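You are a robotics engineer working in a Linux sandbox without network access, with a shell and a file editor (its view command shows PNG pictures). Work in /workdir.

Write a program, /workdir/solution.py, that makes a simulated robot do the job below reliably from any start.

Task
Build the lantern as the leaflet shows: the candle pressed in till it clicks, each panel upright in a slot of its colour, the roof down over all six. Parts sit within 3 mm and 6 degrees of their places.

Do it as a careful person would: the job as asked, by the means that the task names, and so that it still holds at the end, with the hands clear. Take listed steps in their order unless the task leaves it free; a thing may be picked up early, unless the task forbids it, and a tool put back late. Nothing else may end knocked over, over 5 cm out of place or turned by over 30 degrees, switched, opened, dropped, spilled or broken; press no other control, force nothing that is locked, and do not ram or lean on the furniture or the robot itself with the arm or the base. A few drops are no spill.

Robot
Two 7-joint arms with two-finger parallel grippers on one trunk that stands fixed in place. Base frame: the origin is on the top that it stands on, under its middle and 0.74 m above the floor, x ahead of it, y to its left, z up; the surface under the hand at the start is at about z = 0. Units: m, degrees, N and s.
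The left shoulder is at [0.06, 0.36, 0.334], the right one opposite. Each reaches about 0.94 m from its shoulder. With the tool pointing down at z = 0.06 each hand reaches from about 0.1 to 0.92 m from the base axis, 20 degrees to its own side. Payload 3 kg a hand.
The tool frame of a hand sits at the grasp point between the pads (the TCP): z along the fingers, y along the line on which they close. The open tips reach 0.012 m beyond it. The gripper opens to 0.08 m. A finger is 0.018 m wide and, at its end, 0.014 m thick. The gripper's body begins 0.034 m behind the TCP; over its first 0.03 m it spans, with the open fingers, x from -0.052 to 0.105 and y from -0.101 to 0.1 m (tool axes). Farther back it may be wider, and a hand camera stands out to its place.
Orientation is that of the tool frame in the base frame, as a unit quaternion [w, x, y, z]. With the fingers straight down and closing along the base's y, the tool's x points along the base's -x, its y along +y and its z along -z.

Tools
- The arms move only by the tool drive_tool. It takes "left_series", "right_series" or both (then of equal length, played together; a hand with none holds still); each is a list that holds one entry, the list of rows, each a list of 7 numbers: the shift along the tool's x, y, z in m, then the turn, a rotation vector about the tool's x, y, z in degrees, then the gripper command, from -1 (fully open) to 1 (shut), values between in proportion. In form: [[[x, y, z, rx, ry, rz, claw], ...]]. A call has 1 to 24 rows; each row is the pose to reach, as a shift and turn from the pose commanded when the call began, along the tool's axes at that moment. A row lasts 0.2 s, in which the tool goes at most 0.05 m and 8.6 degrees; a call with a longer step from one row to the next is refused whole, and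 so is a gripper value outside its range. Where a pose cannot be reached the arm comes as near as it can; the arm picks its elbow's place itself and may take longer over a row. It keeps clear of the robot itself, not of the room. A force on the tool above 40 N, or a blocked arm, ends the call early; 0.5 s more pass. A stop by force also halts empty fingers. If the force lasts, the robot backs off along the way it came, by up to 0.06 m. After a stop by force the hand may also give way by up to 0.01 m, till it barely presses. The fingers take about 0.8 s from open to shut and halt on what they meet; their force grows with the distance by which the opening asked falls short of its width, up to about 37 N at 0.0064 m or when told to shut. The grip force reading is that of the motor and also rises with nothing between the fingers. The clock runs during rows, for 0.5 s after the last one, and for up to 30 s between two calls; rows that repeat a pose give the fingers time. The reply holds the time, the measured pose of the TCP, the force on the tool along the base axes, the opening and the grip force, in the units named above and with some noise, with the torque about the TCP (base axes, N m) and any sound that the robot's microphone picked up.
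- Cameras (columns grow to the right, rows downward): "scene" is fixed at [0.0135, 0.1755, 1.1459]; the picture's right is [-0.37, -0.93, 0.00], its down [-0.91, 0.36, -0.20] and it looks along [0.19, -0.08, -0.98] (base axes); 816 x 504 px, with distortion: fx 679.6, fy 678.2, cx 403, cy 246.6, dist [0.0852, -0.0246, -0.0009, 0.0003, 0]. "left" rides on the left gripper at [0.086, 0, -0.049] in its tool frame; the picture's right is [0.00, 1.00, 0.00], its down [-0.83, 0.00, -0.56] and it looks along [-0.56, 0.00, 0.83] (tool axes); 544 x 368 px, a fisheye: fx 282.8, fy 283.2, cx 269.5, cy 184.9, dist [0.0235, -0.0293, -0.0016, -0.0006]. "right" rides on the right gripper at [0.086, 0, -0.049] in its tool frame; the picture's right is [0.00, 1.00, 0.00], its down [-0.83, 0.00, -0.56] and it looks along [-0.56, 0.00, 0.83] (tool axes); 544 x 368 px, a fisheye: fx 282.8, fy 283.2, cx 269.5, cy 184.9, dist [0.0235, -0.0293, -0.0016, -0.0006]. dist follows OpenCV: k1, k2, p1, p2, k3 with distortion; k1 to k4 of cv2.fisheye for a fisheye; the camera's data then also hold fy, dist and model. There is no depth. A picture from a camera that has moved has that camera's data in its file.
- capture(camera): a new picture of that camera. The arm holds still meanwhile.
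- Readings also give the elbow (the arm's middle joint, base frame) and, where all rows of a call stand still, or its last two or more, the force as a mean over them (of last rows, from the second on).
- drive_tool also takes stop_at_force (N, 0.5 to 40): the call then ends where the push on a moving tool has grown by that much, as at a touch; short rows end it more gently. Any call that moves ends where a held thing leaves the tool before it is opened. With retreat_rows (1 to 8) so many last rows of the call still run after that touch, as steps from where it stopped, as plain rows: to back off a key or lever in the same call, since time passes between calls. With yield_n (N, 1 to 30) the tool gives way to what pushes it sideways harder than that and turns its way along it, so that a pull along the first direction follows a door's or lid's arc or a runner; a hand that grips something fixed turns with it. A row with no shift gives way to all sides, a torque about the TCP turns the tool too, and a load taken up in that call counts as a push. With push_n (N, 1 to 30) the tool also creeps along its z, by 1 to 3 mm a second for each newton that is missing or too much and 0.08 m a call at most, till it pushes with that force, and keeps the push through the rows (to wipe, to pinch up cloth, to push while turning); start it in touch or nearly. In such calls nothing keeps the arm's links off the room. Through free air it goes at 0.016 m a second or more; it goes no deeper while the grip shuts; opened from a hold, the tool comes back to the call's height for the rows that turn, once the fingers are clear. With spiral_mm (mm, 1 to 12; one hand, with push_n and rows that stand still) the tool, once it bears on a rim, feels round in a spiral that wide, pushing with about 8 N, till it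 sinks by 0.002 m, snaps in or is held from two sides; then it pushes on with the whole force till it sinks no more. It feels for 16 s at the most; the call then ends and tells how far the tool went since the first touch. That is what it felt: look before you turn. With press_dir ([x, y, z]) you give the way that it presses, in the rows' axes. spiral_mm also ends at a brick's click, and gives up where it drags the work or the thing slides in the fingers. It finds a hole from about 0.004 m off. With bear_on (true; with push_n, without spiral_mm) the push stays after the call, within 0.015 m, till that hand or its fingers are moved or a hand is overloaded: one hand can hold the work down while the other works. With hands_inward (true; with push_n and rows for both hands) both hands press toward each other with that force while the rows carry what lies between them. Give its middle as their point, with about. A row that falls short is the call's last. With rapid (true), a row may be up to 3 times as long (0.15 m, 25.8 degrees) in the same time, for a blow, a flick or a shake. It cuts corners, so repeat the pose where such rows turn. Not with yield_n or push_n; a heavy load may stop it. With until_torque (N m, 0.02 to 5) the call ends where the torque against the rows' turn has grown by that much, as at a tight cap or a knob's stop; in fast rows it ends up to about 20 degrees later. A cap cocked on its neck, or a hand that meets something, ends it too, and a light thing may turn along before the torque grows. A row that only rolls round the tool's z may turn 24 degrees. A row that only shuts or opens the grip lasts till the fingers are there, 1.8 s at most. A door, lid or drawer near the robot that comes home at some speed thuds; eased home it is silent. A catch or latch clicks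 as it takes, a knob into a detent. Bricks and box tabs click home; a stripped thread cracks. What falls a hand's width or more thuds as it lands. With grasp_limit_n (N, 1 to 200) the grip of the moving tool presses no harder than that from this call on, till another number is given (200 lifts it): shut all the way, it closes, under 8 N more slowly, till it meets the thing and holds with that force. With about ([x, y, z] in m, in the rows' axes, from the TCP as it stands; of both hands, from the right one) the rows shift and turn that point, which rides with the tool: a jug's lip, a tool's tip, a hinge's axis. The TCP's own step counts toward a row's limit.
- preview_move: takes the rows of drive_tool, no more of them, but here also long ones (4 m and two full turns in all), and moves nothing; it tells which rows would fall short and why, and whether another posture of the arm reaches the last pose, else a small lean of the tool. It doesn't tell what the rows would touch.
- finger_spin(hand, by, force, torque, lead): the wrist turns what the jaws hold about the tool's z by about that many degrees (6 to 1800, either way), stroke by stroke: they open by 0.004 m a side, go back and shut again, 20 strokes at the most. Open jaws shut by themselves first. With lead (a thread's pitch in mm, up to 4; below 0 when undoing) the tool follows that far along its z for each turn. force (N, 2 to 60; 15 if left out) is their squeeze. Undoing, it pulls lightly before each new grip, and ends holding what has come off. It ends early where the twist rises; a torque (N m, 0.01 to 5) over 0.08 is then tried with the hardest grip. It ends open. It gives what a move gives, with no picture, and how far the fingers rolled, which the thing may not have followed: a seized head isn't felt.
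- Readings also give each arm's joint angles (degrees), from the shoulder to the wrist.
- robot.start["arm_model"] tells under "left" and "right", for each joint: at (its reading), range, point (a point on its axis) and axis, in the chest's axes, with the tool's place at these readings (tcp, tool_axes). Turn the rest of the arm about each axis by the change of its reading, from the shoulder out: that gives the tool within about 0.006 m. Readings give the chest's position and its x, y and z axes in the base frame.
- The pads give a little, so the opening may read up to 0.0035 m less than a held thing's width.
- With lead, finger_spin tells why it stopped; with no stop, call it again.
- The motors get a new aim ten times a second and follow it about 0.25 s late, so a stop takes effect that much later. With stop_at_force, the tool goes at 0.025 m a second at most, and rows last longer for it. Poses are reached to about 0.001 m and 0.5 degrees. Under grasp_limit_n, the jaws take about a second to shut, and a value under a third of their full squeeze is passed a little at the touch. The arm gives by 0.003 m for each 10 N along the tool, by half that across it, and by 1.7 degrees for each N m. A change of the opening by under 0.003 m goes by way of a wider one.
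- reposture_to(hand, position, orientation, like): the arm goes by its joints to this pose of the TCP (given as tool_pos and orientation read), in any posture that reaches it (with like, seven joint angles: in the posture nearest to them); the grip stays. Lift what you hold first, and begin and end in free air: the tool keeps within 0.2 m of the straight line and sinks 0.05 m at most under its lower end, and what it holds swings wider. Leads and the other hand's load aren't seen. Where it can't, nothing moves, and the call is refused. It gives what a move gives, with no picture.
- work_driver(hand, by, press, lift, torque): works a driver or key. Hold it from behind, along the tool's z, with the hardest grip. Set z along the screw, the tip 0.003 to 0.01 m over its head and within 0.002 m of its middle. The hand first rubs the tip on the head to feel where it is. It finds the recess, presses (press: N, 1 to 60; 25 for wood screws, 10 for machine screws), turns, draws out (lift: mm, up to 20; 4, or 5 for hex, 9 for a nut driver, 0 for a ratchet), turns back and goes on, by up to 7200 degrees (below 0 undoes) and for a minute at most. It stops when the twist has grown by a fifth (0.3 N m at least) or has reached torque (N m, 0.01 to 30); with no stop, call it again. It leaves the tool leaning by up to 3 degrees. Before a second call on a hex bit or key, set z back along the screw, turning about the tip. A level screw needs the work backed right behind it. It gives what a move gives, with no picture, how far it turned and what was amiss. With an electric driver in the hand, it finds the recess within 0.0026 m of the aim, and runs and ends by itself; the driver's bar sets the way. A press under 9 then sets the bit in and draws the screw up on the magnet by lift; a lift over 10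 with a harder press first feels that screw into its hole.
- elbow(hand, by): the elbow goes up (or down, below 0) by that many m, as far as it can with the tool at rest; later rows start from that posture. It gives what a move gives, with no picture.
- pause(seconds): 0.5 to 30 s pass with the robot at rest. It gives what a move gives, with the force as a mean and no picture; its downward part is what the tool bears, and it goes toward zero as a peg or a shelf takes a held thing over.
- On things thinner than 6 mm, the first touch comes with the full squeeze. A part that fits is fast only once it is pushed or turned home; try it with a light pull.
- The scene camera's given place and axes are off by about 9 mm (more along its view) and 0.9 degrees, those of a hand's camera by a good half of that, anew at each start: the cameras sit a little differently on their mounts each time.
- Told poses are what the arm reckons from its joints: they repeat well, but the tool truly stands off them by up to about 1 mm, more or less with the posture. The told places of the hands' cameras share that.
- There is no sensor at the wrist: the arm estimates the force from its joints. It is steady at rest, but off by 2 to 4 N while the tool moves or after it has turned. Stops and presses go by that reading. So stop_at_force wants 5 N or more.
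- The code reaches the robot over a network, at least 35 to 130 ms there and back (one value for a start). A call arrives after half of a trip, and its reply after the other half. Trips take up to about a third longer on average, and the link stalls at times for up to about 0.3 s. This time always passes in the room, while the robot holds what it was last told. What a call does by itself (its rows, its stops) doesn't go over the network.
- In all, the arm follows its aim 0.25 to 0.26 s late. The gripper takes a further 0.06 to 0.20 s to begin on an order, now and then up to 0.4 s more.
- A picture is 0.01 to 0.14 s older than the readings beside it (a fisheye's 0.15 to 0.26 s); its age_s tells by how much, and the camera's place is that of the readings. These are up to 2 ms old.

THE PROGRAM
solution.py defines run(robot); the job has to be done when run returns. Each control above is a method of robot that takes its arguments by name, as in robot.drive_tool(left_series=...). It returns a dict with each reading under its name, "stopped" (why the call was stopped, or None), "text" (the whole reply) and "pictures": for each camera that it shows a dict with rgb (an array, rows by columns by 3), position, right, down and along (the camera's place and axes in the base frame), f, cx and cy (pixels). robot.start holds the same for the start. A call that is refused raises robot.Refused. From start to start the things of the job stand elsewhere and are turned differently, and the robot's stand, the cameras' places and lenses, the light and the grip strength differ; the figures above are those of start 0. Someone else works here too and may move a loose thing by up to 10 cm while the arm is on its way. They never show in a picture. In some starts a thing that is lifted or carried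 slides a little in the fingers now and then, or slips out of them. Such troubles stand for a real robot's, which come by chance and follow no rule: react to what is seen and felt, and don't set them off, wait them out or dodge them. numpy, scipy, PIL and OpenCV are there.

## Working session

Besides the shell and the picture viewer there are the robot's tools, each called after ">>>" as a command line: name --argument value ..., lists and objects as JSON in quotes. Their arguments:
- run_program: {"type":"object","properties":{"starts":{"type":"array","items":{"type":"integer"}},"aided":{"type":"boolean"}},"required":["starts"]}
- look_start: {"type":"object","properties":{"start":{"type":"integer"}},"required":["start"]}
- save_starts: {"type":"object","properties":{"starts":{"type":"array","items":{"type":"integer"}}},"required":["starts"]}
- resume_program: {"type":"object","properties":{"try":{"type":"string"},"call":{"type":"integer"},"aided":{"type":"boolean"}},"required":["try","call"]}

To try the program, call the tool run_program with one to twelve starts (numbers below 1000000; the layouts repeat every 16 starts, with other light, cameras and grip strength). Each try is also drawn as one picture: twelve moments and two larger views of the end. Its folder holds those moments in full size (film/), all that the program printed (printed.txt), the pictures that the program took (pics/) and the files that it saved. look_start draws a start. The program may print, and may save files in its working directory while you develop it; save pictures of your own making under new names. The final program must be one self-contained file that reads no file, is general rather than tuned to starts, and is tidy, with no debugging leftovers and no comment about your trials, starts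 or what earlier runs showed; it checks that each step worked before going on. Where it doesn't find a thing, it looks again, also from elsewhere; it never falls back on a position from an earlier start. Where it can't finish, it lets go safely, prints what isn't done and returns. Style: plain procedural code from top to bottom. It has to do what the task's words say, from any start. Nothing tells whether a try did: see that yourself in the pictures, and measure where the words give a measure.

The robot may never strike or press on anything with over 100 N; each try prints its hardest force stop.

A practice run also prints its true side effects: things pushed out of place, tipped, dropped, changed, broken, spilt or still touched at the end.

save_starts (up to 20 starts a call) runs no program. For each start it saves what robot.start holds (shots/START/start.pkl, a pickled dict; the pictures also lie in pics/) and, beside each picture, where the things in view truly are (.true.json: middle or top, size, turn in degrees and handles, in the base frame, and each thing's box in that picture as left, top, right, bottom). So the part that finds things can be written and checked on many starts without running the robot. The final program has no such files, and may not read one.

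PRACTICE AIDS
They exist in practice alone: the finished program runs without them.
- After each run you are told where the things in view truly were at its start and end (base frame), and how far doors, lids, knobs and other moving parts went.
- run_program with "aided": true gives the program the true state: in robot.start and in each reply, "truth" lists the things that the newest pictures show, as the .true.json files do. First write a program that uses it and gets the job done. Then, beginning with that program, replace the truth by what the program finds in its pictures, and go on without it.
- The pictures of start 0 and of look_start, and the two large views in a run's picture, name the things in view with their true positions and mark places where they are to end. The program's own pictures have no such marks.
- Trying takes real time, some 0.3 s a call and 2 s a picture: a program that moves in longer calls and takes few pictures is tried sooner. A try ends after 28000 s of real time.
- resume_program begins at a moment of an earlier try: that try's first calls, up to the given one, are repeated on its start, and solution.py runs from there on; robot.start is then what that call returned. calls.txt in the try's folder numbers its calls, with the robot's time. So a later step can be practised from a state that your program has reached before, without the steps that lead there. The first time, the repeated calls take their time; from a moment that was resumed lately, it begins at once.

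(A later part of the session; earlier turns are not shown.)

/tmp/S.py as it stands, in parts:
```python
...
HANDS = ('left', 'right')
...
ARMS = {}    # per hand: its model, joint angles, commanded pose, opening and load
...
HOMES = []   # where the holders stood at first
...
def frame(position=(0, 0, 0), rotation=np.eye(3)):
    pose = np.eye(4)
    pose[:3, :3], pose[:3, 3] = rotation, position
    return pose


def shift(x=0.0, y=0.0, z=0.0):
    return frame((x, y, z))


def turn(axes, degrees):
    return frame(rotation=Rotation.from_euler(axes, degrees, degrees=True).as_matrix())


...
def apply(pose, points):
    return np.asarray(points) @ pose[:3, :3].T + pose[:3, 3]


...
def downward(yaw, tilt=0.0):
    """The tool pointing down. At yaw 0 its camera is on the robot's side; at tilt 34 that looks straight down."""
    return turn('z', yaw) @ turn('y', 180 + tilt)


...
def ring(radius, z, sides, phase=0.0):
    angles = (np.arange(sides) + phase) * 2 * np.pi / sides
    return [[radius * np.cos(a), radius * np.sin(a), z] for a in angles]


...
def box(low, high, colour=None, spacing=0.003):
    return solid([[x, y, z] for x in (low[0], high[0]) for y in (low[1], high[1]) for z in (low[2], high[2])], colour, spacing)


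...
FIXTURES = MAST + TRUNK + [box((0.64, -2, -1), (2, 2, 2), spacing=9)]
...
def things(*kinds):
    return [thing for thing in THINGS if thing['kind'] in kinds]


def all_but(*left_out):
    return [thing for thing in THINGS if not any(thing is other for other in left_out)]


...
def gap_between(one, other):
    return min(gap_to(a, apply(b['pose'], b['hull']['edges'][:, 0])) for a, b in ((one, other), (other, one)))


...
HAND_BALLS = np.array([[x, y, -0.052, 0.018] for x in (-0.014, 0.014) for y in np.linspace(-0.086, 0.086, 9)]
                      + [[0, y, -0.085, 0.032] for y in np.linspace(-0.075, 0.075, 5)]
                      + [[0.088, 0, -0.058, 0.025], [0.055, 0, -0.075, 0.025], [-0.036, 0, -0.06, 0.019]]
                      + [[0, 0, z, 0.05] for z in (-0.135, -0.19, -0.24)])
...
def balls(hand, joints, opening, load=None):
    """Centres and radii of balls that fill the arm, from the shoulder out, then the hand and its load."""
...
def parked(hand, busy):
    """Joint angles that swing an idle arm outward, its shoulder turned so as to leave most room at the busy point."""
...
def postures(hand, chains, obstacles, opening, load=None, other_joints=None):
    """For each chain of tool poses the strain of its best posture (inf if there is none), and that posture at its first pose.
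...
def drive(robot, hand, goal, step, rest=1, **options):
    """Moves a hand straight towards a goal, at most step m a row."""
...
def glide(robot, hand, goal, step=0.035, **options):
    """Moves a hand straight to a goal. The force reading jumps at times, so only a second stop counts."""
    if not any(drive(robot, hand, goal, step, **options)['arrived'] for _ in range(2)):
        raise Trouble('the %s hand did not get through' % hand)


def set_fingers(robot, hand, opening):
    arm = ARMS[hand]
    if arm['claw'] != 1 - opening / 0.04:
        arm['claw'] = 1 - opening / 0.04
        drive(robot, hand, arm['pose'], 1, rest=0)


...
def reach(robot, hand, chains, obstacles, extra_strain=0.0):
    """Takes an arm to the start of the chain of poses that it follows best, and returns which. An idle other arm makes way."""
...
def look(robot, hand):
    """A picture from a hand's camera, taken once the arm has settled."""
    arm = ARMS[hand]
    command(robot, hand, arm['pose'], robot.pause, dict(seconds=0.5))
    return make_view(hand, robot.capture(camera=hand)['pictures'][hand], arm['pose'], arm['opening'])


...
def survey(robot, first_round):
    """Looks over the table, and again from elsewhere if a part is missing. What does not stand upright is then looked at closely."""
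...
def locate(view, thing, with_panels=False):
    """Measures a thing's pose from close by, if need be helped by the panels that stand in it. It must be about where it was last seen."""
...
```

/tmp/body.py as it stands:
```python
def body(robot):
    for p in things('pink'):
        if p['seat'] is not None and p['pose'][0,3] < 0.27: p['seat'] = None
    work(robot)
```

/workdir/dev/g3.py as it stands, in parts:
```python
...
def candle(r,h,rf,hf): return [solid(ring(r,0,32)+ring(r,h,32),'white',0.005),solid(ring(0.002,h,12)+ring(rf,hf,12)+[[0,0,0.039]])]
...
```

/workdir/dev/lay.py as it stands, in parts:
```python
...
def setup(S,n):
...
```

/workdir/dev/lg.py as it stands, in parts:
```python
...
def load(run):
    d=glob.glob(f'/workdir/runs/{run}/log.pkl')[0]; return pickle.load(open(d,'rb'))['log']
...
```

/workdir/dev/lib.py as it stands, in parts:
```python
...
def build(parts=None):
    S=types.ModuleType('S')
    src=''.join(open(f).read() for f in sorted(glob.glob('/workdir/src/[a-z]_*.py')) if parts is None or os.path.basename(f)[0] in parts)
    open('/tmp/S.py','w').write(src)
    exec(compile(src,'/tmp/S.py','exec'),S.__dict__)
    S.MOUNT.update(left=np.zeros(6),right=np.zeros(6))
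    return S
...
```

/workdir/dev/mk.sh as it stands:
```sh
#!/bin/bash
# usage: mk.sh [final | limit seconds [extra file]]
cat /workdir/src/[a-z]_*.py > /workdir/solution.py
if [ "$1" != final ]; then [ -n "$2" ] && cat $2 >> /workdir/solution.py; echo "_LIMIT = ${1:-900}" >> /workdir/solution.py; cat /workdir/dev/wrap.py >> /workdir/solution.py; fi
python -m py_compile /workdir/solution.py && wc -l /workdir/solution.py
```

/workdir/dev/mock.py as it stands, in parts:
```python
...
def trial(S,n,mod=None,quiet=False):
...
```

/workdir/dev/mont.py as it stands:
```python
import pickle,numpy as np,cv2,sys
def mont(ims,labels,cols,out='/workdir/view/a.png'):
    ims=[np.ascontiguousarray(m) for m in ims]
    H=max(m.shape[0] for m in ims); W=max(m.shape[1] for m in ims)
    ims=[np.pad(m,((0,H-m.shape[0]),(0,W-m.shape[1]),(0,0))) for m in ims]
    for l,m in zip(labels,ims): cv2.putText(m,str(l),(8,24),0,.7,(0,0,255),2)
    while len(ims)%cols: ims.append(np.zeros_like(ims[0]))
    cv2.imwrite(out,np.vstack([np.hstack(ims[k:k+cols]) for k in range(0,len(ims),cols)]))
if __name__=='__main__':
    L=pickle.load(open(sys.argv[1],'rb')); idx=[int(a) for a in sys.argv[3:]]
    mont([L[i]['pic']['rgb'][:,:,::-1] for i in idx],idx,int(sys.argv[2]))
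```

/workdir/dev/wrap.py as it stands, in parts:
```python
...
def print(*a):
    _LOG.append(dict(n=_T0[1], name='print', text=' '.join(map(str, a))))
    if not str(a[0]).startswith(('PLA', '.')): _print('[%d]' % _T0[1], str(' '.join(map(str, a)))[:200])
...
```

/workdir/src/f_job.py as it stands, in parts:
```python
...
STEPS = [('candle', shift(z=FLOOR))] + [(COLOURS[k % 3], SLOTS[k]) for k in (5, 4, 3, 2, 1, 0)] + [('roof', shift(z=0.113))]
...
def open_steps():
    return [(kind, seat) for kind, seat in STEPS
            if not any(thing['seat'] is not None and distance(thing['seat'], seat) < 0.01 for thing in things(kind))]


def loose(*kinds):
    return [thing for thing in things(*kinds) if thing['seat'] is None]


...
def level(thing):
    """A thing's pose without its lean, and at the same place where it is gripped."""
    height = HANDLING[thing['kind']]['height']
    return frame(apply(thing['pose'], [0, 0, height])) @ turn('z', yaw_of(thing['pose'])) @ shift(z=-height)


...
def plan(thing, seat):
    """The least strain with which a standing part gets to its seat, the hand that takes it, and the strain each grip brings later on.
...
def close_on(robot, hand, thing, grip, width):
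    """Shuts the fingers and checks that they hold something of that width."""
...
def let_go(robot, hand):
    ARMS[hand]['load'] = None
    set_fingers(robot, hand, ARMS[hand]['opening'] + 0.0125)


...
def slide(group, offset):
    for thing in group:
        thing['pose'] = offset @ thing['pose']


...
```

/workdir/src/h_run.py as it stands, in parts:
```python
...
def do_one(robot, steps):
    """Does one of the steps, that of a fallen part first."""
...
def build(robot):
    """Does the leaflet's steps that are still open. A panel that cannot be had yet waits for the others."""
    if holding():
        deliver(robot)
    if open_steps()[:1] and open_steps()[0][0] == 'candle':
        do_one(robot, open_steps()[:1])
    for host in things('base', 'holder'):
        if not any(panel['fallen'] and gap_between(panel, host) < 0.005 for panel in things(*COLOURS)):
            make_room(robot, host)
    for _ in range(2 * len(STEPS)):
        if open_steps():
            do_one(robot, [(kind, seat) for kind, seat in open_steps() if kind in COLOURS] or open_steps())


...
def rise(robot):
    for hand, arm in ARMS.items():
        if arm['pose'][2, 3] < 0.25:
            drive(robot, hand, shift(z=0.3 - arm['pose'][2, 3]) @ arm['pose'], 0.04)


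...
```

```bash
cd /workdir/dev; cat > m3.py <<'E'
from lg import *
for d in sorted(glob.glob('/workdir/runs/0[123]*/log.pkl')):
    r=d.split('/')[-2]
    try: L=load(r)
    except Exception: continue
    for k in ('candle','roof','base'):
        P=[e['pose'][:3,3] for e in L if e['name']=='fit' and e.get('kind')==[k] and e['pose'][2,3]<.003 and e['shares'].max()>.5]
        for a,b in zip(P,P[1:]):
            if np.linalg.norm(a-b)>.009 and k!='base': print(r,k,a[:2],'->',b[:2],round(np.linalg.norm(a-b),3))
E
python m3.py
cat > m4.py <<'E'
from lib import *; from lay import *
S=build(); bad=pickle.load(open('/tmp/bad0.pkl','rb'))+pickle.load(open('/tmp/bad8.pkl','rb'))
part=int(sys.argv[1])
for n,kind,x,y in bad[part::2]:
    setup(S,n)
    for h in S.HANDS: S.ARMS[h]['joints']=S.parked(h,np.array([.4,0,0]))
    t=S.things('candle')[0]; t['pose']=S.shift(x,y); line=[]
    for name,height,opening,tilts in (('body',.021,.05,(0,15,-15,28,-28)),('steep',.021,.05,(40,-40,52,-52)),('flame',.036,.02,(0,20,-20,40,-40,55,-55,-68))):
        opts=[(yw,tl) for tl in tilts for yw in range(0,360,15)]
        best=(np.inf,)
        for h in S.HANDS:
            ways=[[S.shift(z=.03)@T@S.shift(z=-.12),S.shift(z=.015)@T@S.shift(z=-.035),T] for T in [S.shift(x,y,height)@S.downward(*o) for o in opts]]
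            st=S.postures(h,ways,S.all_but(t),opening)[0]
            if st.min()<best[0]: best=(round(float(st.min()),1),h[0],opts[st.argmin()],int(np.isfinite(st).sum()))
        line.append(f'{name}:{best}')
    print(n,(round(float(x),3),round(float(y),3)),*line,flush=True)
E
export OMP_NUM_THREADS=1; (timeout 500 python m4.py 0 > /tmp/a1.txt 2>&1 & timeout 500 python m4.py 1 > /tmp/a2.txt 2>&1; wait); cat /tmp/a1.txt /tmp/a2.txt | sort -n
```

```text
018_start5 candle [ 0.083 -0.162] -> [ 0.151 -0.13 ] 0.075
028_start114 candle [0.395 0.01 ] -> [ 0.381 -0.064] 0.075
029_start112 roof [ 0.337 -0.389] -> [ 0.351 -0.328] 0.063
030_start119 roof [ 0.416 -0.585] -> [ 0.464 -0.507] 0.092
030_start121 candle [ 0.329 -0.05 ] -> [ 0.398 -0.032] 0.072
033_start123 candle [ 0.127 -0.076] -> [ 0.038 -0.071] 0.089
033_start129 candle [ 0.299 -0.474] -> [ 0.209 -0.467] 0.09
0 (0.057, -0.108) body:(4.6, 'l', (150, -28), 1) steep:(2.1, 'l', (330, 52), 2) flame:(2.1, 'l', (330, 55), 3)
0 (0.07, -0.058) body:(inf,) steep:(inf,) flame:(inf,)
0 (0.107, -0.021) body:(inf,) steep:(inf,) flame:(3.6, 'l', (180, -40), 1)
1 (0.211, -0.424) body:(inf,) steep:(3.0, 'r', (285, 52), 2) flame:(0.4, 'r', (330, 55), 15)
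2 (0.395, 0.11) body:(inf,) steep:(inf,) flame:(3.9, 'l', (75, -40), 6)
3 (0.542, -0.395) body:(inf,) steep:(inf,) flame:(11.3, 'r', (195, 55), 1)
5 (-0.004, -0.112) body:(inf,) steep:(inf,) flame:(inf,)
5 (-0.004, -0.212) body:(inf,) steep:(inf,) flame:(inf,)
5 (-0.017, -0.162) body:(inf,) steep:(inf,) flame:(inf,)
5 (0.003, -0.162) body:(inf,) steep:(inf,) flame:(inf,)
5 (0.014, -0.122) body:(inf,) steep:(inf,) flame:(inf,)
5 (0.014, -0.202) body:(inf,) steep:(inf,) flame:(inf,)
5 (0.033, -0.075) body:(inf,) steep:(inf,) flame:(inf,)
5 (0.033, -0.162) body:(inf,) steep:(inf,) flame:(inf,)
5 (0.033, -0.249) body:(inf,) steep:(inf,) flame:(inf,)
5 (0.04, -0.137) body:(inf,) steep:(inf,) flame:(inf,)
5 (0.04, -0.187) body:(inf,) steep:(4.8, 'r', (30, 52), 1) flame:(3.9, 'r', (30, 55), 1)
5 (0.043, -0.093) body:(inf,) steep:(inf,) flame:(inf,)
5 (0.043, -0.231) body:(inf,) steep:(inf,) flame:(inf,)
5 (0.058, -0.119) body:(inf,) steep:(4.3, 'l', (345, 52), 1) flame:(3.5, 'l', (345, 55), 1)
5 (0.058, -0.205) body:(inf,) steep:(inf,) flame:(inf,)
5 (0.083, -0.062) body:(4.6, 'l', (135, -28), 1) steep:(inf,) flame:(3.6, 'l', (135, -40), 2)
5 (0.083, -0.212) body:(8.4, 'l', (225, -28), 1) steep:(1.1, 'r', (45, 52), 3) flame:(0.7, 'r', (45, 55), 4)
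5 (0.083, -0.242) body:(inf,) steep:(inf,) flame:(inf,)
6 (0.076, -0.225) body:(inf,) steep:(inf,) flame:(3.6, 'r', (45, 55), 2)
6 (0.113, -0.262) body:(inf,) steep:(inf,) flame:(inf,)
7 (0.157, -0.438) body:(inf,) steep:(inf,) flame:(13.3, 'r', (165, -40), 1)
7 (0.164, -0.388) body:(inf,) steep:(inf,) flame:(inf,)
7 (0.175, -0.348) body:(inf,) steep:(inf,) flame:(inf,)
7 (0.175, -0.428) body:(inf,) steep:(inf,) flame:(4.2, 'r', (330, 55), 10)
7 (0.201, -0.413) body:(5.2, 'l', (195, -28), 1) steep:(1.0, 'r', (330, 52), 8) flame:(0.4, 'r', (345, 55), 14)
7 (0.204, -0.457) body:(6.5, 'r', (285, 28), 6) steep:(0.3, 'r', (330, 52), 17) flame:(0.4, 'r', (330, 55), 25)
11 (0.027, -0.077) body:(inf,) steep:(inf,) flame:(inf,)
11 (0.04, -0.127) body:(inf,) steep:(inf,) flame:(inf,)
11 (0.047, -0.077) body:(inf,) steep:(inf,) flame:(inf,)
11 (0.058, -0.117) body:(inf,) steep:(4.4, 'l', (345, 52), 2) flame:(3.6, 'l', (345, 55), 1)
11 (0.077, 0.01) body:(inf,) steep:(inf,) flame:(inf,)
11 (0.084, -0.052) body:(inf,) steep:(inf,) flame:(inf,)
11 (0.087, -0.008) body:(inf,) steep:(inf,) flame:(inf,)
11 (0.102, -0.034) body:(inf,) steep:(inf,) flame:(4.2, 'l', (165, -40), 1)
13 (0.072, -0.025) body:(inf,) steep:(inf,) flame:(inf,)
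13 (0.085, 0.025) body:(inf,) steep:(inf,) flame:(inf,)
13 (0.092, -0.025) body:(inf,) steep:(inf,) flame:(inf,)
13 (0.103, 0.015) body:(inf,) steep:(inf,) flame:(inf,)
14 (0.106, -0.256) body:(inf,) steep:(inf,) flame:(inf,)
14 (0.126, -0.256) body:(inf,) steep:(inf,) flame:(inf,)
14 (0.166, -0.325) body:(inf,) steep:(inf,) flame:(inf,)
15 (0.032, -0.223) body:(inf,) steep:(inf,) flame:(inf,)
15 (0.045, -0.173) body:(inf,) steep:(inf,) flame:(inf,)
15 (0.052, -0.223) body:(inf,) steep:(inf,) flame:(inf,)
15 (0.063, -0.183) body:(inf,) steep:(inf,) flame:(inf,)
15 (0.082, -0.136) body:(inf,) steep:(inf,) flame:(inf,)
15 (0.089, -0.198) body:(4.8, 'l', (210, -28), 2) steep:(inf,) flame:(inf,)
15 (0.089, -0.248) body:(inf,) steep:(inf,) flame:(inf,)
15 (0.107, -0.266) body:(inf,) steep:(inf,) flame:(inf,)
15 (0.132, -0.273) body:(inf,) steep:(inf,) flame:(inf,)
15 (0.157, -0.266) body:(inf,) steep:(inf,) flame:(4.3, 'r', (60, 55), 2)
15 (0.172, -0.292) body:(inf,) steep:(inf,) flame:(inf,)
15 (0.182, -0.31) body:(inf,) steep:(inf,) flame:(inf,)
```

```bash
cd /workdir/dev; cat > m5.py <<'E'
from lib import *; from lay import *
S=build(); setup(S,11)
for h in S.HANDS: S.ARMS[h]['joints']=S.parked(h,np.array([.4,0,0]))
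x,y=.038,-.071
t=S.things('candle')[0]; t['pose']=S.shift(x,y)
slab=S.FIXTURES[5]; S.FIXTURES.pop(5)
for name,height,opening,tilts in (('body',.021,.048,(0,15,-15,28,-28,40,-40,52,-52,65)),('flame',.036,.02,(0,20,-20,40,-40,55,-55,-68,68))):
    opts=[(yw,tl) for tl in tilts for yw in range(0,360,10)]
    for h in S.HANDS:
        Ts=[S.shift(x,y,height)@S.downward(*o) for o in opts]
        st,q=S.postures(h,[[T,S.shift(z=.015)@T@S.shift(z=-.035)] for T in Ts],S.all_but(t),opening)
        for k in np.nonzero(np.isfinite(st))[0]:
            c,r=S.balls(h,q[k],opening); low=(c[0,5:,2]<.22)
            print(name,h,opts[k],round(st[k],1),'min x',(c[0,5:,0]-r[5:])[low].min().round(3))
E
python m5.py
```

```text
body left (90, -28) 5.6 min x -0.069
body left (100, -28) 4.9 min x -0.063
body left (110, -28) 4.9 min x -0.057
body left (310, 65) 3.7 min x -0.019
body right (110, -28) 13.7 min x -0.057
body right (310, 65) 7.0 min x -0.019
flame left (310, 55) 4.3 min x -0.024
flame left (310, 68) 2.8 min x -0.018
flame left (320, 68) 3.8 min x -0.002
flame right (310, 55) 9.4 min x -0.024
flame right (310, 68) 7.2 min x -0.018
flame right (320, 68) 6.3 min x -0.002
```

```bash
cd /workdir/dev; cat > m4.py <<'E'
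from lib import *; from lay import *
import time
S=build(); bad=pickle.load(open('/tmp/bad0.pkl','rb'))+pickle.load(open('/tmp/bad8.pkl','rb'))
part=int(sys.argv[1]); slab=S.FIXTURES[5]
for n,kind,x,y in bad[part::2]:
    setup(S,n)
    for h in S.HANDS: S.ARMS[h]['joints']=S.parked(h,np.array([.4,0,0]))
    t=S.things('candle')[0]; t['pose']=S.shift(x,y); line=[]; t0=time.time()
    for name,front in (('slab',.003),('slab-2',-.02)):
        S.FIXTURES[5]=S.box((-0.2, -0.47, 0), (front, 0.47, 0.2), spacing=1)
        opts=[(yw,tl) for tl in (0,28,-28,42,-42,55,66) for yw in range(0,360,6)]
        best=(np.inf,)
        for h in S.HANDS:
            Ts=[S.shift(x,y,.019)@S.downward(*o)@S.shift(z=-.007) for o in opts]
            st=S.postures(h,[[S.shift(z=.03)@T@S.shift(z=-.1),S.shift(z=.015)@T@S.shift(z=-.035),T] for T in Ts],S.all_but(t),.048)[0]
            if st.min()<best[0]: best=(round(float(st.min()),1),h[0],opts[st.argmin()],int(np.isfinite(st).sum()))
        line.append(f'{name}:{best}')
        if np.isfinite(best[0]): break
    print(n,(round(float(x),3),round(float(y),3)),*line,round(time.time()-t0),flush=True)
E
export OMP_NUM_THREADS=1; (timeout 560 python m4.py 0 > /tmp/a1.txt 2>&1 & timeout 560 python m4.py 1 > /tmp/a2.txt 2>&1; wait); cat /tmp/a1.txt /tmp/a2.txt | sort -n
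```

```text
0 (0.057, -0.108) slab:(1.6, 'l', (336, 55), 12) 3
0 (0.07, -0.058) slab:(inf,) slab-2:(inf,) 6
0 (0.107, -0.021) slab:(3.8, 'l', (330, 66), 10) 3
1 (0.211, -0.424) slab:(1.4, 'r', (282, 55), 29) 3
2 (0.395, 0.11) slab:(3.4, 'l', (246, 55), 6) 3
3 (0.542, -0.395) slab:(inf,) slab-2:(inf,) 6
5 (-0.004, -0.112) slab:(inf,) slab-2:(inf,) 6
5 (-0.004, -0.212) slab:(inf,) slab-2:(inf,) 6
5 (-0.017, -0.162) slab:(inf,) slab-2:(inf,) 6
5 (0.003, -0.162) slab:(inf,) slab-2:(inf,) 6
5 (0.014, -0.122) slab:(inf,) slab-2:(5.0, 'l', (342, 66), 1) 6
5 (0.014, -0.202) slab:(inf,) slab-2:(inf,) 6
5 (0.033, -0.075) slab:(inf,) slab-2:(inf,) 6
5 (0.033, -0.162) slab:(4.0, 'r', (12, 66), 1) 3
5 (0.033, -0.249) slab:(inf,) slab-2:(inf,) 6
5 (0.04, -0.137) slab:(3.9, 'l', (348, 55), 5) 3
5 (0.04, -0.187) slab:(3.8, 'r', (24, 66), 2) 3
5 (0.043, -0.093) slab:(4.0, 'l', (330, 66), 3) 3
5 (0.043, -0.231) slab:(inf,) slab-2:(inf,) 6
5 (0.058, -0.119) slab:(1.2, 'l', (342, 55), 10) 3
5 (0.058, -0.205) slab:(1.4, 'r', (36, 55), 5) 3
5 (0.083, -0.062) slab:(3.2, 'l', (132, -28), 8) 3
5 (0.083, -0.212) slab:(0.8, 'r', (36, 55), 14) 3
5 (0.083, -0.242) slab:(4.4, 'r', (54, 66), 1) 3
6 (0.076, -0.225) slab:(2.4, 'r', (42, 55), 8) 3
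6 (0.113, -0.262) slab:(3.5, 'r', (60, 66), 4) 3
7 (0.157, -0.438) slab:(3.4, 'r', (330, 66), 12) 3
7 (0.164, -0.388) slab:(4.1, 'r', (342, 66), 1) 3
7 (0.175, -0.348) slab:(3.4, 'r', (354, 66), 2) 3
7 (0.175, -0.428) slab:(1.9, 'r', (330, 55), 34) 3
7 (0.201, -0.413) slab:(0.3, 'r', (348, 55), 52) 3
7 (0.204, -0.457) slab:(0.4, 'r', (330, 55), 92) 3
11 (0.027, -0.077) slab:(inf,) slab-2:(inf,) 5
11 (0.04, -0.127) slab:(3.9, 'l', (342, 55), 2) 3
11 (0.047, -0.077) slab:(2.6, 'l', (324, 55), 5) 3
11 (0.058, -0.117) slab:(1.3, 'l', (342, 55), 10) 3
11 (0.077, 0.01) slab:(inf,) slab-2:(inf,) 5
11 (0.084, -0.052) slab:(3.8, 'l', (312, 66), 5) 3
11 (0.087, -0.008) slab:(inf,) slab-2:(inf,) 5
11 (0.102, -0.034) slab:(3.8, 'l', (318, 66), 7) 3
13 (0.072, -0.025) slab:(inf,) slab-2:(inf,) 5
13 (0.085, 0.025) slab:(inf,) slab-2:(inf,) 5
13 (0.092, -0.025) slab:(inf,) slab-2:(inf,) 6
13 (0.103, 0.015) slab:(inf,) slab-2:(inf,) 5
14 (0.106, -0.256) slab:(inf,) slab-2:(inf,) 5
14 (0.126, -0.256) slab:(inf,) slab-2:(inf,) 5
14 (0.166, -0.325) slab:(3.4, 'r', (18, 66), 3) 3
15 (0.032, -0.223) slab:(inf,) slab-2:(inf,) 6
15 (0.045, -0.173) slab:(inf,) slab-2:(inf,) 6
15 (0.052, -0.223) slab:(inf,) slab-2:(inf,) 5
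15 (0.063, -0.183) slab:(inf,) slab-2:(6.8, 'l', (36, 28), 2) 6
15 (0.082, -0.136) slab:(inf,) slab-2:(5.9, 'l', (54, 0), 2) 6
15 (0.089, -0.198) slab:(3.7, 'l', (210, -28), 3) 3
15 (0.089, -0.248) slab:(inf,) slab-2:(inf,) 6
15 (0.107, -0.266) slab:(inf,) slab-2:(inf,) 6
15 (0.132, -0.273) slab:(inf,) slab-2:(inf,) 6
15 (0.157, -0.266) slab:(inf,) slab-2:(inf,) 6
15 (0.172, -0.292) slab:(inf,) slab-2:(inf,) 6
15 (0.182, -0.31) slab:(inf,) slab-2:(inf,) 7
```

```bash
cd /workdir/dev; cat > m4.py <<'E'
from lib import *; from lay import *
import time
S=build(); bad=pickle.load(open('/tmp/bad0.pkl','rb'))+pickle.load(open('/tmp/bad8.pkl','rb'))+[(11,'candle',.038,-.071)]
part=int(sys.argv[1]); slab=S.FIXTURES[5]
for n,kind,x,y in bad[part::2]:
    setup(S,n)
    for h in S.HANDS: S.ARMS[h]['joints']=S.parked(h,np.array([.4,0,0]))
    t=S.things('candle')[0]; t['pose']=S.shift(x,y); line=[]; t0=time.time()
    for name,hh,back,op,tilts,rolls in (('body',.019,.007,.048,(0,28,-28,42,-42,58),(0,)),('flame',.034,.007,.02,(0,28,-28,42,-42,55,66,74),(0,)),('roll',.036,.005,.02,(0,28,-28,45,-45,66),(22,-22))):
        opts=[(yw,tl,r) for tl in tilts for yw in range(0,360,6 if len(rolls)==1 else 10) for r in rolls]
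        best=(np.inf,)
        for h in S.HANDS:
            Ts=[S.shift(x,y,hh)@S.downward(*o[:2])@S.turn('x',o[2])@S.shift(z=-back) for o in opts]
            ok=[k for k,T in enumerate(Ts) if (S.apply(T,S.HAND_BALLS[:,:3])[:,2]-S.HAND_BALLS[:,3]).min()>.002]
            st=S.postures(h,[[S.shift(z=.03)@T@S.shift(z=-.1),S.shift(z=.015)@T@S.shift(z=-.035),T] for T in [Ts[k] for k in ok]],S.all_but(t),op)[0]
            if st.min()<best[0]: best=(round(float(st.min()),1),h[0],opts[ok[st.argmin()]],int(np.isfinite(st).sum()))
        line.append(f'{name}:{best}')
    print(n,(round(float(x),3),round(float(y),3)),*line,round(time.time()-t0),flush=True)
E
export OMP_NUM_THREADS=1; (timeout 560 python m4.py 0 > /tmp/a1.txt 2>&1 & timeout 560 python m4.py 1 > /tmp/a2.txt 2>&1; wait); cat /tmp/a1.txt /tmp/a2.txt | sort -n | sed 's/(inf,)/-/g; s/ //g'; for k in body flame roll; do cat /tmp/a1.txt /tmp/a2.txt | grep -vc "$k:(inf"; done
```

```text
0(0.057,-0.108)body:(1.3,'l',(336,58,0),8)flame:(0.9,'l',(336,66,0),12)roll:(1.0,'l',(310,45,22),10)8
0(0.07,-0.058)body:-flame:(3.3,'l',(312,66,0),3)roll:(3.7,'l',(290,66,22),3)8
0(0.107,-0.021)body:-flame:(1.9,'r',(0,66,0),11)roll:(2.3,'r',(340,66,22),13)9
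1(0.211,-0.424)body:(1.1,'r',(276,58,0),21)flame:(0.3,'r',(336,55,0),43)roll:(0.4,'r',(10,45,-22),55)7
2(0.395,0.11)body:(3.4,'l',(246,58,0),5)flame:(1.8,'l',(246,66,0),21)roll:(1.5,'l',(340,28,-22),24)8
3(0.542,-0.395)body:-flame:(6.9,'r',(204,66,0),8)roll:(6.5,'r',(350,-28,-22),10)8
5(-0.004,-0.112)body:-flame:-roll:-7
5(-0.004,-0.212)body:-flame:-roll:-7
5(-0.017,-0.162)body:-flame:-roll:-7
5(0.003,-0.162)body:-flame:-roll:-8
5(0.014,-0.122)body:-flame:-roll:-8
5(0.014,-0.202)body:-flame:-roll:-8
5(0.033,-0.075)body:-flame:-roll:-7
5(0.033,-0.162)body:-flame:(4.0,'r',(12,66,0),1)roll:(4.4,'l',(40,45,-22),2)7
5(0.033,-0.249)body:-flame:-roll:-6
5(0.04,-0.137)body:(3.9,'l',(348,58,0),3)flame:(3.9,'l',(348,55,0),5)roll:(2.3,'l',(320,45,22),6)7
5(0.04,-0.187)body:(4.6,'r',(24,58,0),1)flame:(3.7,'r',(24,66,0),2)roll:(3.6,'r',(50,66,-22),3)8
5(0.043,-0.093)body:(3.6,'l',(330,58,0),1)flame:(2.4,'l',(330,66,0),3)roll:(2.1,'l',(310,66,22),3)8
5(0.043,-0.231)body:-flame:-roll:-8
5(0.058,-0.119)body:(1.2,'l',(342,58,0),6)flame:(1.0,'l',(342,66,0),10)roll:(0.8,'l',(310,45,22),12)8
5(0.058,-0.205)body:(2.4,'r',(36,58,0),3)flame:(1.3,'r',(30,66,0),7)roll:(2.0,'r',(50,66,-22),3)8
5(0.083,-0.062)body:(2.5,'l',(312,58,0),5)flame:(2.1,'l',(312,66,0),16)roll:(2.3,'l',(290,66,22),11)8
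5(0.083,-0.212)body:(1.2,'r',(36,58,0),10)flame:(0.7,'r',(42,55,0),17)roll:(1.1,'l',(240,-28,22),19)8
5(0.083,-0.242)body:-flame:(3.7,'r',(48,66,0),3)roll:(4.0,'r',(30,66,22),2)8
6(0.076,-0.225)body:(2.1,'r',(42,58,0),4)flame:(0.7,'r',(36,66,0),9)roll:(0.7,'r',(60,66,-22),7)7
6(0.113,-0.262)body:-flame:(3.5,'r',(60,66,0),3)roll:(4.2,'r',(80,66,-22),2)7
7(0.157,-0.438)body:(2.9,'r',(324,58,0),12)flame:(0.5,'r',(324,66,0),17)roll:(0.8,'r',(350,66,-22),28)7
7(0.164,-0.388)body:-flame:-roll:-7
7(0.175,-0.348)body:-flame:(2.9,'r',(0,66,0),8)roll:(2.8,'r',(30,66,-22),5)7
7(0.175,-0.428)body:(0.7,'r',(330,58,0),17)flame:(0.4,'r',(336,66,0),36)roll:(0.4,'r',(0,66,-22),37)7
7(0.201,-0.413)body:(0.7,'r',(348,58,0),31)flame:(0.3,'r',(348,55,0),53)roll:(0.4,'r',(20,66,-22),60)7
7(0.204,-0.457)body:(0.7,'r',(330,58,0),70)flame:(0.4,'r',(330,55,0),91)roll:(0.3,'r',(0,45,-22),87)7
11(0.027,-0.077)body:-flame:-roll:-6
11(0.038,-0.071)body:-flame:(3.5,'l',(324,66,0),2)roll:(4.7,'l',(300,66,22),1)6
11(0.04,-0.127)body:(3.6,'l',(342,58,0),1)flame:(3.3,'l',(342,66,0),2)roll:(3.0,'l',(320,66,22),3)6
11(0.047,-0.077)body:(2.1,'l',(324,58,0),3)flame:(1.6,'l',(324,66,0),5)roll:(1.8,'l',(300,66,22),4)6
11(0.058,-0.117)body:(1.2,'l',(342,58,0),6)flame:(1.0,'l',(342,66,0),10)roll:(0.8,'l',(310,45,22),13)7
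11(0.077,0.01)body:-flame:-roll:-7
11(0.084,-0.052)body:-flame:-roll:-7
11(0.087,-0.008)body:-flame:-roll:-7
11(0.102,-0.034)body:-flame:(3.5,'l',(342,66,0),7)roll:(3.7,'l',(10,66,-22),11)7
13(0.072,-0.025)body:-flame:-roll:-7
13(0.085,0.025)body:-flame:-roll:-7
13(0.092,-0.025)body:-flame:-roll:-7
13(0.103,0.015)body:-flame:-roll:-7
14(0.106,-0.256)body:-flame:(3.0,'r',(60,66,0),3)roll:(3.7,'r',(80,66,-22),2)6
14(0.126,-0.256)body:(3.4,'r',(66,58,0),6)flame:(2.6,'r',(66,66,0),8)roll:(2.7,'r',(50,66,-22),8)7
14(0.166,-0.325)body:-flame:(3.5,'r',(18,66,0),3)roll:-7
15(0.032,-0.223)body:-flame:-roll:-7
15(0.045,-0.173)body:-flame:-roll:-7
15(0.052,-0.223)body:-flame:-roll:-7
15(0.063,-0.183)body:-flame:-roll:-7
15(0.082,-0.136)body:-flame:-roll:(3.3,'l',(20,28,-22),1)7
15(0.089,-0.198)body:(3.7,'l',(210,-28,0),3)flame:(3.6,'l',(210,-28,0),4)roll:(2.1,'l',(270,0,22),4)8
15(0.089,-0.248)body:-flame:-roll:-7
15(0.107,-0.266)body:-flame:-roll:-7
15(0.132,-0.273)body:-flame:-roll:-8
15(0.157,-0.266)body:-flame:(3.4,'r',(54,55,0),3)roll:(2.1,'l',(350,45,22),6)8
15(0.172,-0.292)body:-flame:(3.6,'r',(336,66,0),2)roll:(5.0,'l',(350,45,22),1)8
15(0.182,-0.31)body:-flame:(3.6,'r',(336,66,0),5)roll:(2.9,'r',(350,66,-22),3)8
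20
34
34
```

```bash
cd /workdir/dev; python - <<'E'
p='/workdir/src/f_job.py'; s=open(p).read()
s+='''

def pull_out(robot, candle, seat):
    """Where the candle stands too cramped to be taken from above, a hand leans far over and pulls it into the open by its flame."""
    pose, tilts = candle['pose'], (0, 28, -28, 42, -42, 55, 66)
    if np.isfinite(plan(candle, seat)[0]):
        return
    way = lambda grip, offset: [shift(z=up) @ moved @ level(candle) @ grip @ shift(z=-back) for moved, up, back in (
        (shift(), 0.03, 0.1), (shift(), 0.015, 0.035), (shift(), 0, 0), (offset, 0, 0), (offset, 0.025, 0.05))]
    strains = lambda hand, grips, offset: postures(hand, [way(grip, offset) for grip in grips], all_but(candle), 0.02)[0]
    grips = np.array([shift(z=0.034) @ downward(yaw, tilt) @ shift(z=-0.007) for tilt in tilts for yaw in range(0, 360, 6)])
    usable = {hand: grips[np.isfinite(strains(hand, grips, shift()))] for hand in HANDS}
    for offset in [frame(point) for radius in (0.04, 0.07, 0.1, 0.13) for point in ring(radius, 0, 12)]:
        options = [(strains(hand, usable[hand], offset).min(), hand) for hand in HANDS if len(usable[hand])]
        strain, hand = min(options, default=(np.inf, None))
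        passed = [dict(candle, pose=frame(step) @ pose) for step in np.linspace(0, offset[:3, 3], 8)[1:]]
        if np.isinf(strain) or any(gap_between(ghost, other) < 0.002 for ghost in passed for other in all_but(candle)):
            continue
        slide([candle], offset)
        in_the_open = plan(candle, seat)[0] < 6
        candle['pose'] = pose
        if in_the_open:
            print('PLAN pull', hand, offset[:2, 3].round(3), round(strain, 1))
            set_fingers(robot, hand, 0.02)
            grip = usable[hand][reach(robot, hand, [way(grip, offset) for grip in usable[hand]], all_but(candle))]
            glide(robot, hand, way(grip, offset)[1], 0.02, stop_at_force=10)
            locate(look(robot, hand), candle)
            _, _, at, there, away = way(grip, offset)
            glide(robot, hand, at, 0.005, stop_at_force=8)
            close_on(robot, hand, candle, grip, 0.009)
            drive(robot, hand, there, 0.008, stop_at_force=12)
            let_go(robot, hand)
            return glide(robot, hand, away, 0.01)
'''
open(p,'w').write(s)
p='/workdir/src/h_run.py'; s=open(p).read()
s=s.replace("""    if open_steps()[:1] and open_steps()[0][0] == 'candle':
        do_one(robot, open_steps()[:1])
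""","""    for candle in loose('candle'):
        if not candle['fallen']:
            pull_out(robot, candle, STEPS[0][1])
    if open_steps()[:1] and open_steps()[0][0] == 'candle':
        do_one(robot, open_steps()[:1])
""")
open(p,'w').write(s)
E
cat > m6.py <<'E'
from mock import *
S=build(); bad=pickle.load(open('/tmp/bad0.pkl','rb'))+pickle.load(open('/tmp/bad8.pkl','rb'))+[(11,'candle',.038,-.071)]
S.STEPS[:]=S.STEPS[:1]; S.inspect=lambda r:None; S.make_room=lambda *a:None
ow=S.work
def work(robot):
    try: S.rise(robot); S.survey(robot,0); S.build(robot); return True
    except S.Trouble as t: S.print(t)
S.work=work
for n,kind,x,y in bad[::-1][int(sys.argv[1])::int(sys.argv[2])]:
    def mod(S): S.things('candle')[0]['pose']=S.shift(x,y)
    t=time.time(); b,out=trial(S,n,mod,quiet=True)
    print(n,round(x,3),round(y,3),b,round(time.time()-t),[o for o in out if not o.startswith(('.','Not'))],flush=True)
E
export OMP_NUM_THREADS=1; (timeout 560 python m6.py 0 2 > /tmp/a1.txt 2>&1 & timeout 560 python m6.py 1 2 > /tmp/a2.txt 2>&1; wait); cat /tmp/a1.txt /tmp/a2.txt | sort -n | cut -c1-260
```

```text
0 0.057 -0.108 1 23 ['PLAN pull left [0.04 0.  ] 0.7', 'PLAN candle [ 0.097 -0.108] left 1.9']
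0 0.107 -0.021 1 26 ['PLAN pull left [0.04 0.  ] 1.7', 'PLAN candle [ 0.147 -0.021] left 2.0']
1 0.211 -0.424 0 52 ['PLAN pull right [ 0.035 -0.02 ] 0.5', 'PLAN candle [ 0.246 -0.444] right 5.4', 'the right hand did not get through']
2 0.395 0.11 1 25 ['PLAN pull left [-0.04  0.  ] 4.2', 'PLAN candle [0.355 0.11 ] left 2.9']
3 0.542 -0.395 1 25 ['PLAN pull right [-0.04  0.  ] 7.0', 'PLAN candle [ 0.502 -0.395] right 3.9']
5 -0.004 -0.112 0 13 ['PLAN candle [-0.004 -0.112] left inf', 'neither hand can get the candle']
5 -0.004 -0.212 0 13 ['PLAN candle [-0.004 -0.212] left inf', 'neither hand can get the candle']
5 -0.017 -0.162 0 14 ['PLAN candle [-0.017 -0.162] left inf', 'neither hand can get the candle']
5 0.003 -0.162 0 13 ['PLAN candle [ 0.003 -0.162] left inf', 'neither hand can get the candle']
5 0.014 -0.122 0 13 ['PLAN candle [ 0.014 -0.122] left inf', 'neither hand can get the candle']
5 0.014 -0.202 0 13 ['PLAN candle [ 0.014 -0.202] left inf', 'neither hand can get the candle']
5 0.033 -0.075 0 13 ['PLAN candle [ 0.033 -0.075] left inf', 'neither hand can get the candle']
5 0.033 -0.162 1 21 ['PLAN pull right [0.04 0.  ] 4.1', 'PLAN candle [ 0.073 -0.162] left 4.9']
5 0.033 -0.249 0 14 ['PLAN candle [ 0.033 -0.249] left inf', 'neither hand can get the candle']
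5 0.04 -0.137 1 21 ['PLAN pull left [0.04 0.  ] 3.5', 'PLAN candle [ 0.08  -0.137] left 3.5']
5 0.04 -0.187 1 29 ['PLAN pull right [0.07 0.  ] 3.7', 'PLAN candle [ 0.11  -0.187] left 2.8']
5 0.043 -0.093 1 19 ['PLAN pull left [0.04 0.  ] 2.3', 'PLAN candle [ 0.083 -0.093] left 3.5']
5 0.043 -0.231 0 13 ['PLAN candle [ 0.043 -0.231] left inf', 'neither hand can get the candle']
5 0.058 -0.119 1 21 ['PLAN pull left [0.04 0.  ] 1.0', 'PLAN candle [ 0.098 -0.119] left 1.8']
5 0.058 -0.205 1 20 ['PLAN pull right [0.04 0.  ] 1.5', 'PLAN candle [ 0.098 -0.205] left 5.3']
5 0.083 -0.062 1 20 ['PLAN pull left [0.04 0.  ] 1.9', 'PLAN candle [ 0.123 -0.062] left 2.4']
5 0.083 -0.212 1 12 ['PLAN candle [ 0.083 -0.212] left 8.6']
5 0.083 -0.242 1 24 ['PLAN pull right [0.035 0.02 ] 3.7', 'PLAN candle [ 0.118 -0.222] left 4.7']
6 0.076 -0.225 1 20 ['PLAN pull right [0.04 0.  ] 1.0', 'PLAN candle [ 0.116 -0.225] left 4.4']
6 0.113 -0.262 1 21 ['PLAN pull right [0.04 0.  ] 3.5', 'PLAN candle [ 0.153 -0.262] left 4.0']
7 0.157 -0.438 1 43 ['PLAN pull right [0.061 0.035] 0.7', 'PLAN candle [ 0.218 -0.403] left 3.6']
7 0.164 -0.388 0 11 ['PLAN candle [ 0.164 -0.388] left inf', 'neither hand can get the candle']
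7 0.175 -0.348 1 16 ['PLAN pull left [0.04 0.  ] 3.0', 'PLAN candle [ 0.215 -0.348] left 1.9']
7 0.175 -0.428 1 20 ['PLAN pull right [0.035 0.02 ] 0.5', 'PLAN candle [ 0.209 -0.408] left 4.1']
7 0.201 -0.413 1 10 ['PLAN candle [ 0.201 -0.413] left 6.2']
7 0.204 -0.457 1 18 ['PLAN pull right [0.04 0.  ] 0.5', 'PLAN candle [ 0.244 -0.457] right 5.0']
11 0.027 -0.077 0 12 ['PLAN candle [ 0.027 -0.077] left inf', 'neither hand can get the candle']
11 0.038 -0.071 1 25 ['PLAN pull left [ 0.035 -0.02 ] 3.4', 'PLAN candle [ 0.073 -0.091] left 5.8']
11 0.04 -0.127 1 19 ['PLAN pull left [0.04 0.  ] 3.3', 'PLAN candle [ 0.08  -0.127] left 2.3']
11 0.047 -0.077 1 18 ['PLAN pull left [0.04 0.  ] 1.5', 'PLAN candle [ 0.087 -0.077] left 4.5']
11 0.058 -0.117 1 18 ['PLAN pull left [0.04 0.  ] 1.0', 'PLAN candle [ 0.098 -0.117] left 1.8']
11 0.077 0.01 0 13 ['PLAN candle [0.077 0.01 ] left inf', 'neither hand can get the candle']
11 0.084 -0.052 0 12 ['PLAN candle [ 0.084 -0.052] left inf', 'neither hand can get the candle']
11 0.087 -0.008 0 12 ['PLAN candle [ 0.087 -0.008] left inf', 'neither hand can get the candle']
11 0.102 -0.034 1 19 ['PLAN pull left [0.04 0.  ] 3.3', 'PLAN candle [ 0.142 -0.034] left 1.6']
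13 0.072 -0.025 0 13 ['PLAN candle [ 0.072 -0.025] left inf', 'neither hand can get the candle']
13 0.085 0.025 0 13 ['PLAN candle [0.085 0.025] left inf', 'neither hand can get the candle']
13 0.092 -0.025 0 13 ['PLAN candle [ 0.092 -0.025] left inf', 'neither hand can get the candle']
13 0.103 0.015 1 26 ['PLAN pull left [ 0.02  -0.035] 3.8', 'PLAN candle [ 0.123 -0.02 ] left 2.9']
14 0.106 -0.256 1 33 ['PLAN pull right [ 0.087 -0.05 ] 3.0', 'PLAN candle [ 0.193 -0.306] left 2.7']
14 0.126 -0.256 1 19 ['PLAN pull right [0.04 0.  ] 3.5', 'PLAN candle [ 0.166 -0.256] left 2.8']
14 0.166 -0.325 1 18 ['PLAN pull right [0.04 0.  ] 3.6', 'PLAN candle [ 0.206 -0.325] left 2.5']
15 0.032 -0.223 0 12 ['PLAN candle [ 0.032 -0.223] left inf', 'neither hand can get the candle']
15 0.045 -0.173 0 13 ['PLAN candle [ 0.045 -0.173] left inf', 'neither hand can get the candle']
15 0.052 -0.223 0 13 ['PLAN candle [ 0.052 -0.223] left inf', 'neither hand can get the candle']
15 0.063 -0.183 0 13 ['PLAN candle [ 0.063 -0.183] left inf', 'neither hand can get the candle']
15 0.082 -0.136 0 13 ['PLAN candle [ 0.082 -0.136] left inf', 'neither hand can get the candle']
15 0.089 -0.198 1 12 ['PLAN candle [ 0.089 -0.198] left 5.0']
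15 0.089 -0.248 0 13 ['PLAN candle [ 0.089 -0.248] left inf', 'neither hand can get the candle']
15 0.107 -0.266 0 13 ['PLAN candle [ 0.107 -0.266] left inf', 'neither hand can get the candle']
15 0.132 -0.273 1 18 ['PLAN pull left [0.035 0.02 ] 6.4', 'PLAN candle [ 0.167 -0.253] left 3.4']
15 0.157 -0.266 1 19 ['PLAN pull left [0.035 0.02 ] 4.5', 'PLAN candle [ 0.192 -0.246] left 2.1']
15 0.172 -0.292 1 19 ['PLAN pull left [0.04 0.  ] 4.5', 'PLAN candle [ 0.212 -0.292] left 2.0']
15 0.182 -0.31 1 20 ['PLAN pull right [0.04 0.  ] 4.0', 'PLAN candle [ 0.222 -0.31 ] left 1.8']
```

```bash
cd /workdir/dev; cat > b6.py <<'E'
def body(robot):
    HOMES[:] = [h['pose'] for h in things('holder')]
    print('done', work(robot))
    rise(robot)
E
python res.py 033_start123 79 b6.py 2000; sed -n 75,82p ../runs/033_start123/calls.txt
```

```text
1680 /workdir/solution.py
75 129.8 s pause
76 129.9 s capture
77 131.7 s reposture_to
78 132.7 s pause
79 132.8 s capture
80 142.9 s reposture_to
81 144.9 s reposture_to
82 147.5 s reposture_to
```

>>> resume_program --try "033_start123" --call 79

```text
start 123: the program ran to its end; ended at 616 s after 263 calls; force stops 0; side effects: none; picture: runs/034_start123/film.png
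truly, at the start (base frame, m): lantern base middle [0.35, -0.149, 0.012], turned 59.0 degrees; pink panel middle [0.257, 0.079, 0.064], turned -107.0 degrees; orange panel middle [0.308, 0.243, 0.064], turned -107.0 degrees; green panel middle [0.4, 0.293, 0.064], turned -92.0 degrees; pink panel middle [0.396, 0.207, 0.064], turned -92.0 degrees; orange panel middle [0.393, 0.121, 0.064], turned -92.0 degrees; green panel middle [0.283, 0.161, 0.064], turned -107.0 degrees; lantern roof middle [0.245, -0.355, 0.034], turned -175.0 degrees; battery candle middle [0.127, -0.077, 0.02], turned -146.0 degrees; leaflet middle [0.578, -0.078, 0.133], turned -94.0 degrees; candle carton middle [0.64, 0.385, 0.035], turned -84.0 degrees; panel holder middle [0.396, 0.207, 0.012], turned -92.0 degrees; lantern kit carton middle [0.63, -0.545, 0.075], turned -94.0 degrees; panel holder middle [0.283, 0.161, 0.012], turned -107.0 degrees
truly, at the end (base frame, m): lantern base middle [0.352, -0.149, 0.012], turned 60.0 degrees; pink panel middle [0.306, -0.123, 0.064], turned -120.0 degrees; green panel middle [0.352, -0.202, 0.064], turned 0.0 degrees; pink panel middle [0.397, -0.176, 0.064], turned -120.0 degrees; orange panel middle [0.306, -0.175, 0.064], turned -60.0 degrees; green panel middle [0.351, -0.097, 0.064], turned 180.0 degrees; lantern roof middle [0.351, -0.15, 0.147], turned 180.0 degrees; leaflet middle [0.578, -0.078, 0.133], turned -94.0 degrees; panel holder middle [0.281, 0.162, 0.012], turned -107.0 degrees; saffron box middle [0.2, -1.045, 0.01], turned -82.0 degrees; cardamom box middle [0.32, -1.065, 0.01], turned -96.0 degrees; panel holder middle [0.396, 0.207, 0.012], turned -92.0 degrees; gift card carton middle [0.64, -0.895, 0.055],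 turned -86.0 degrees
[263] done True
calls 263 wall 456 began 17:14:30 built 8
```

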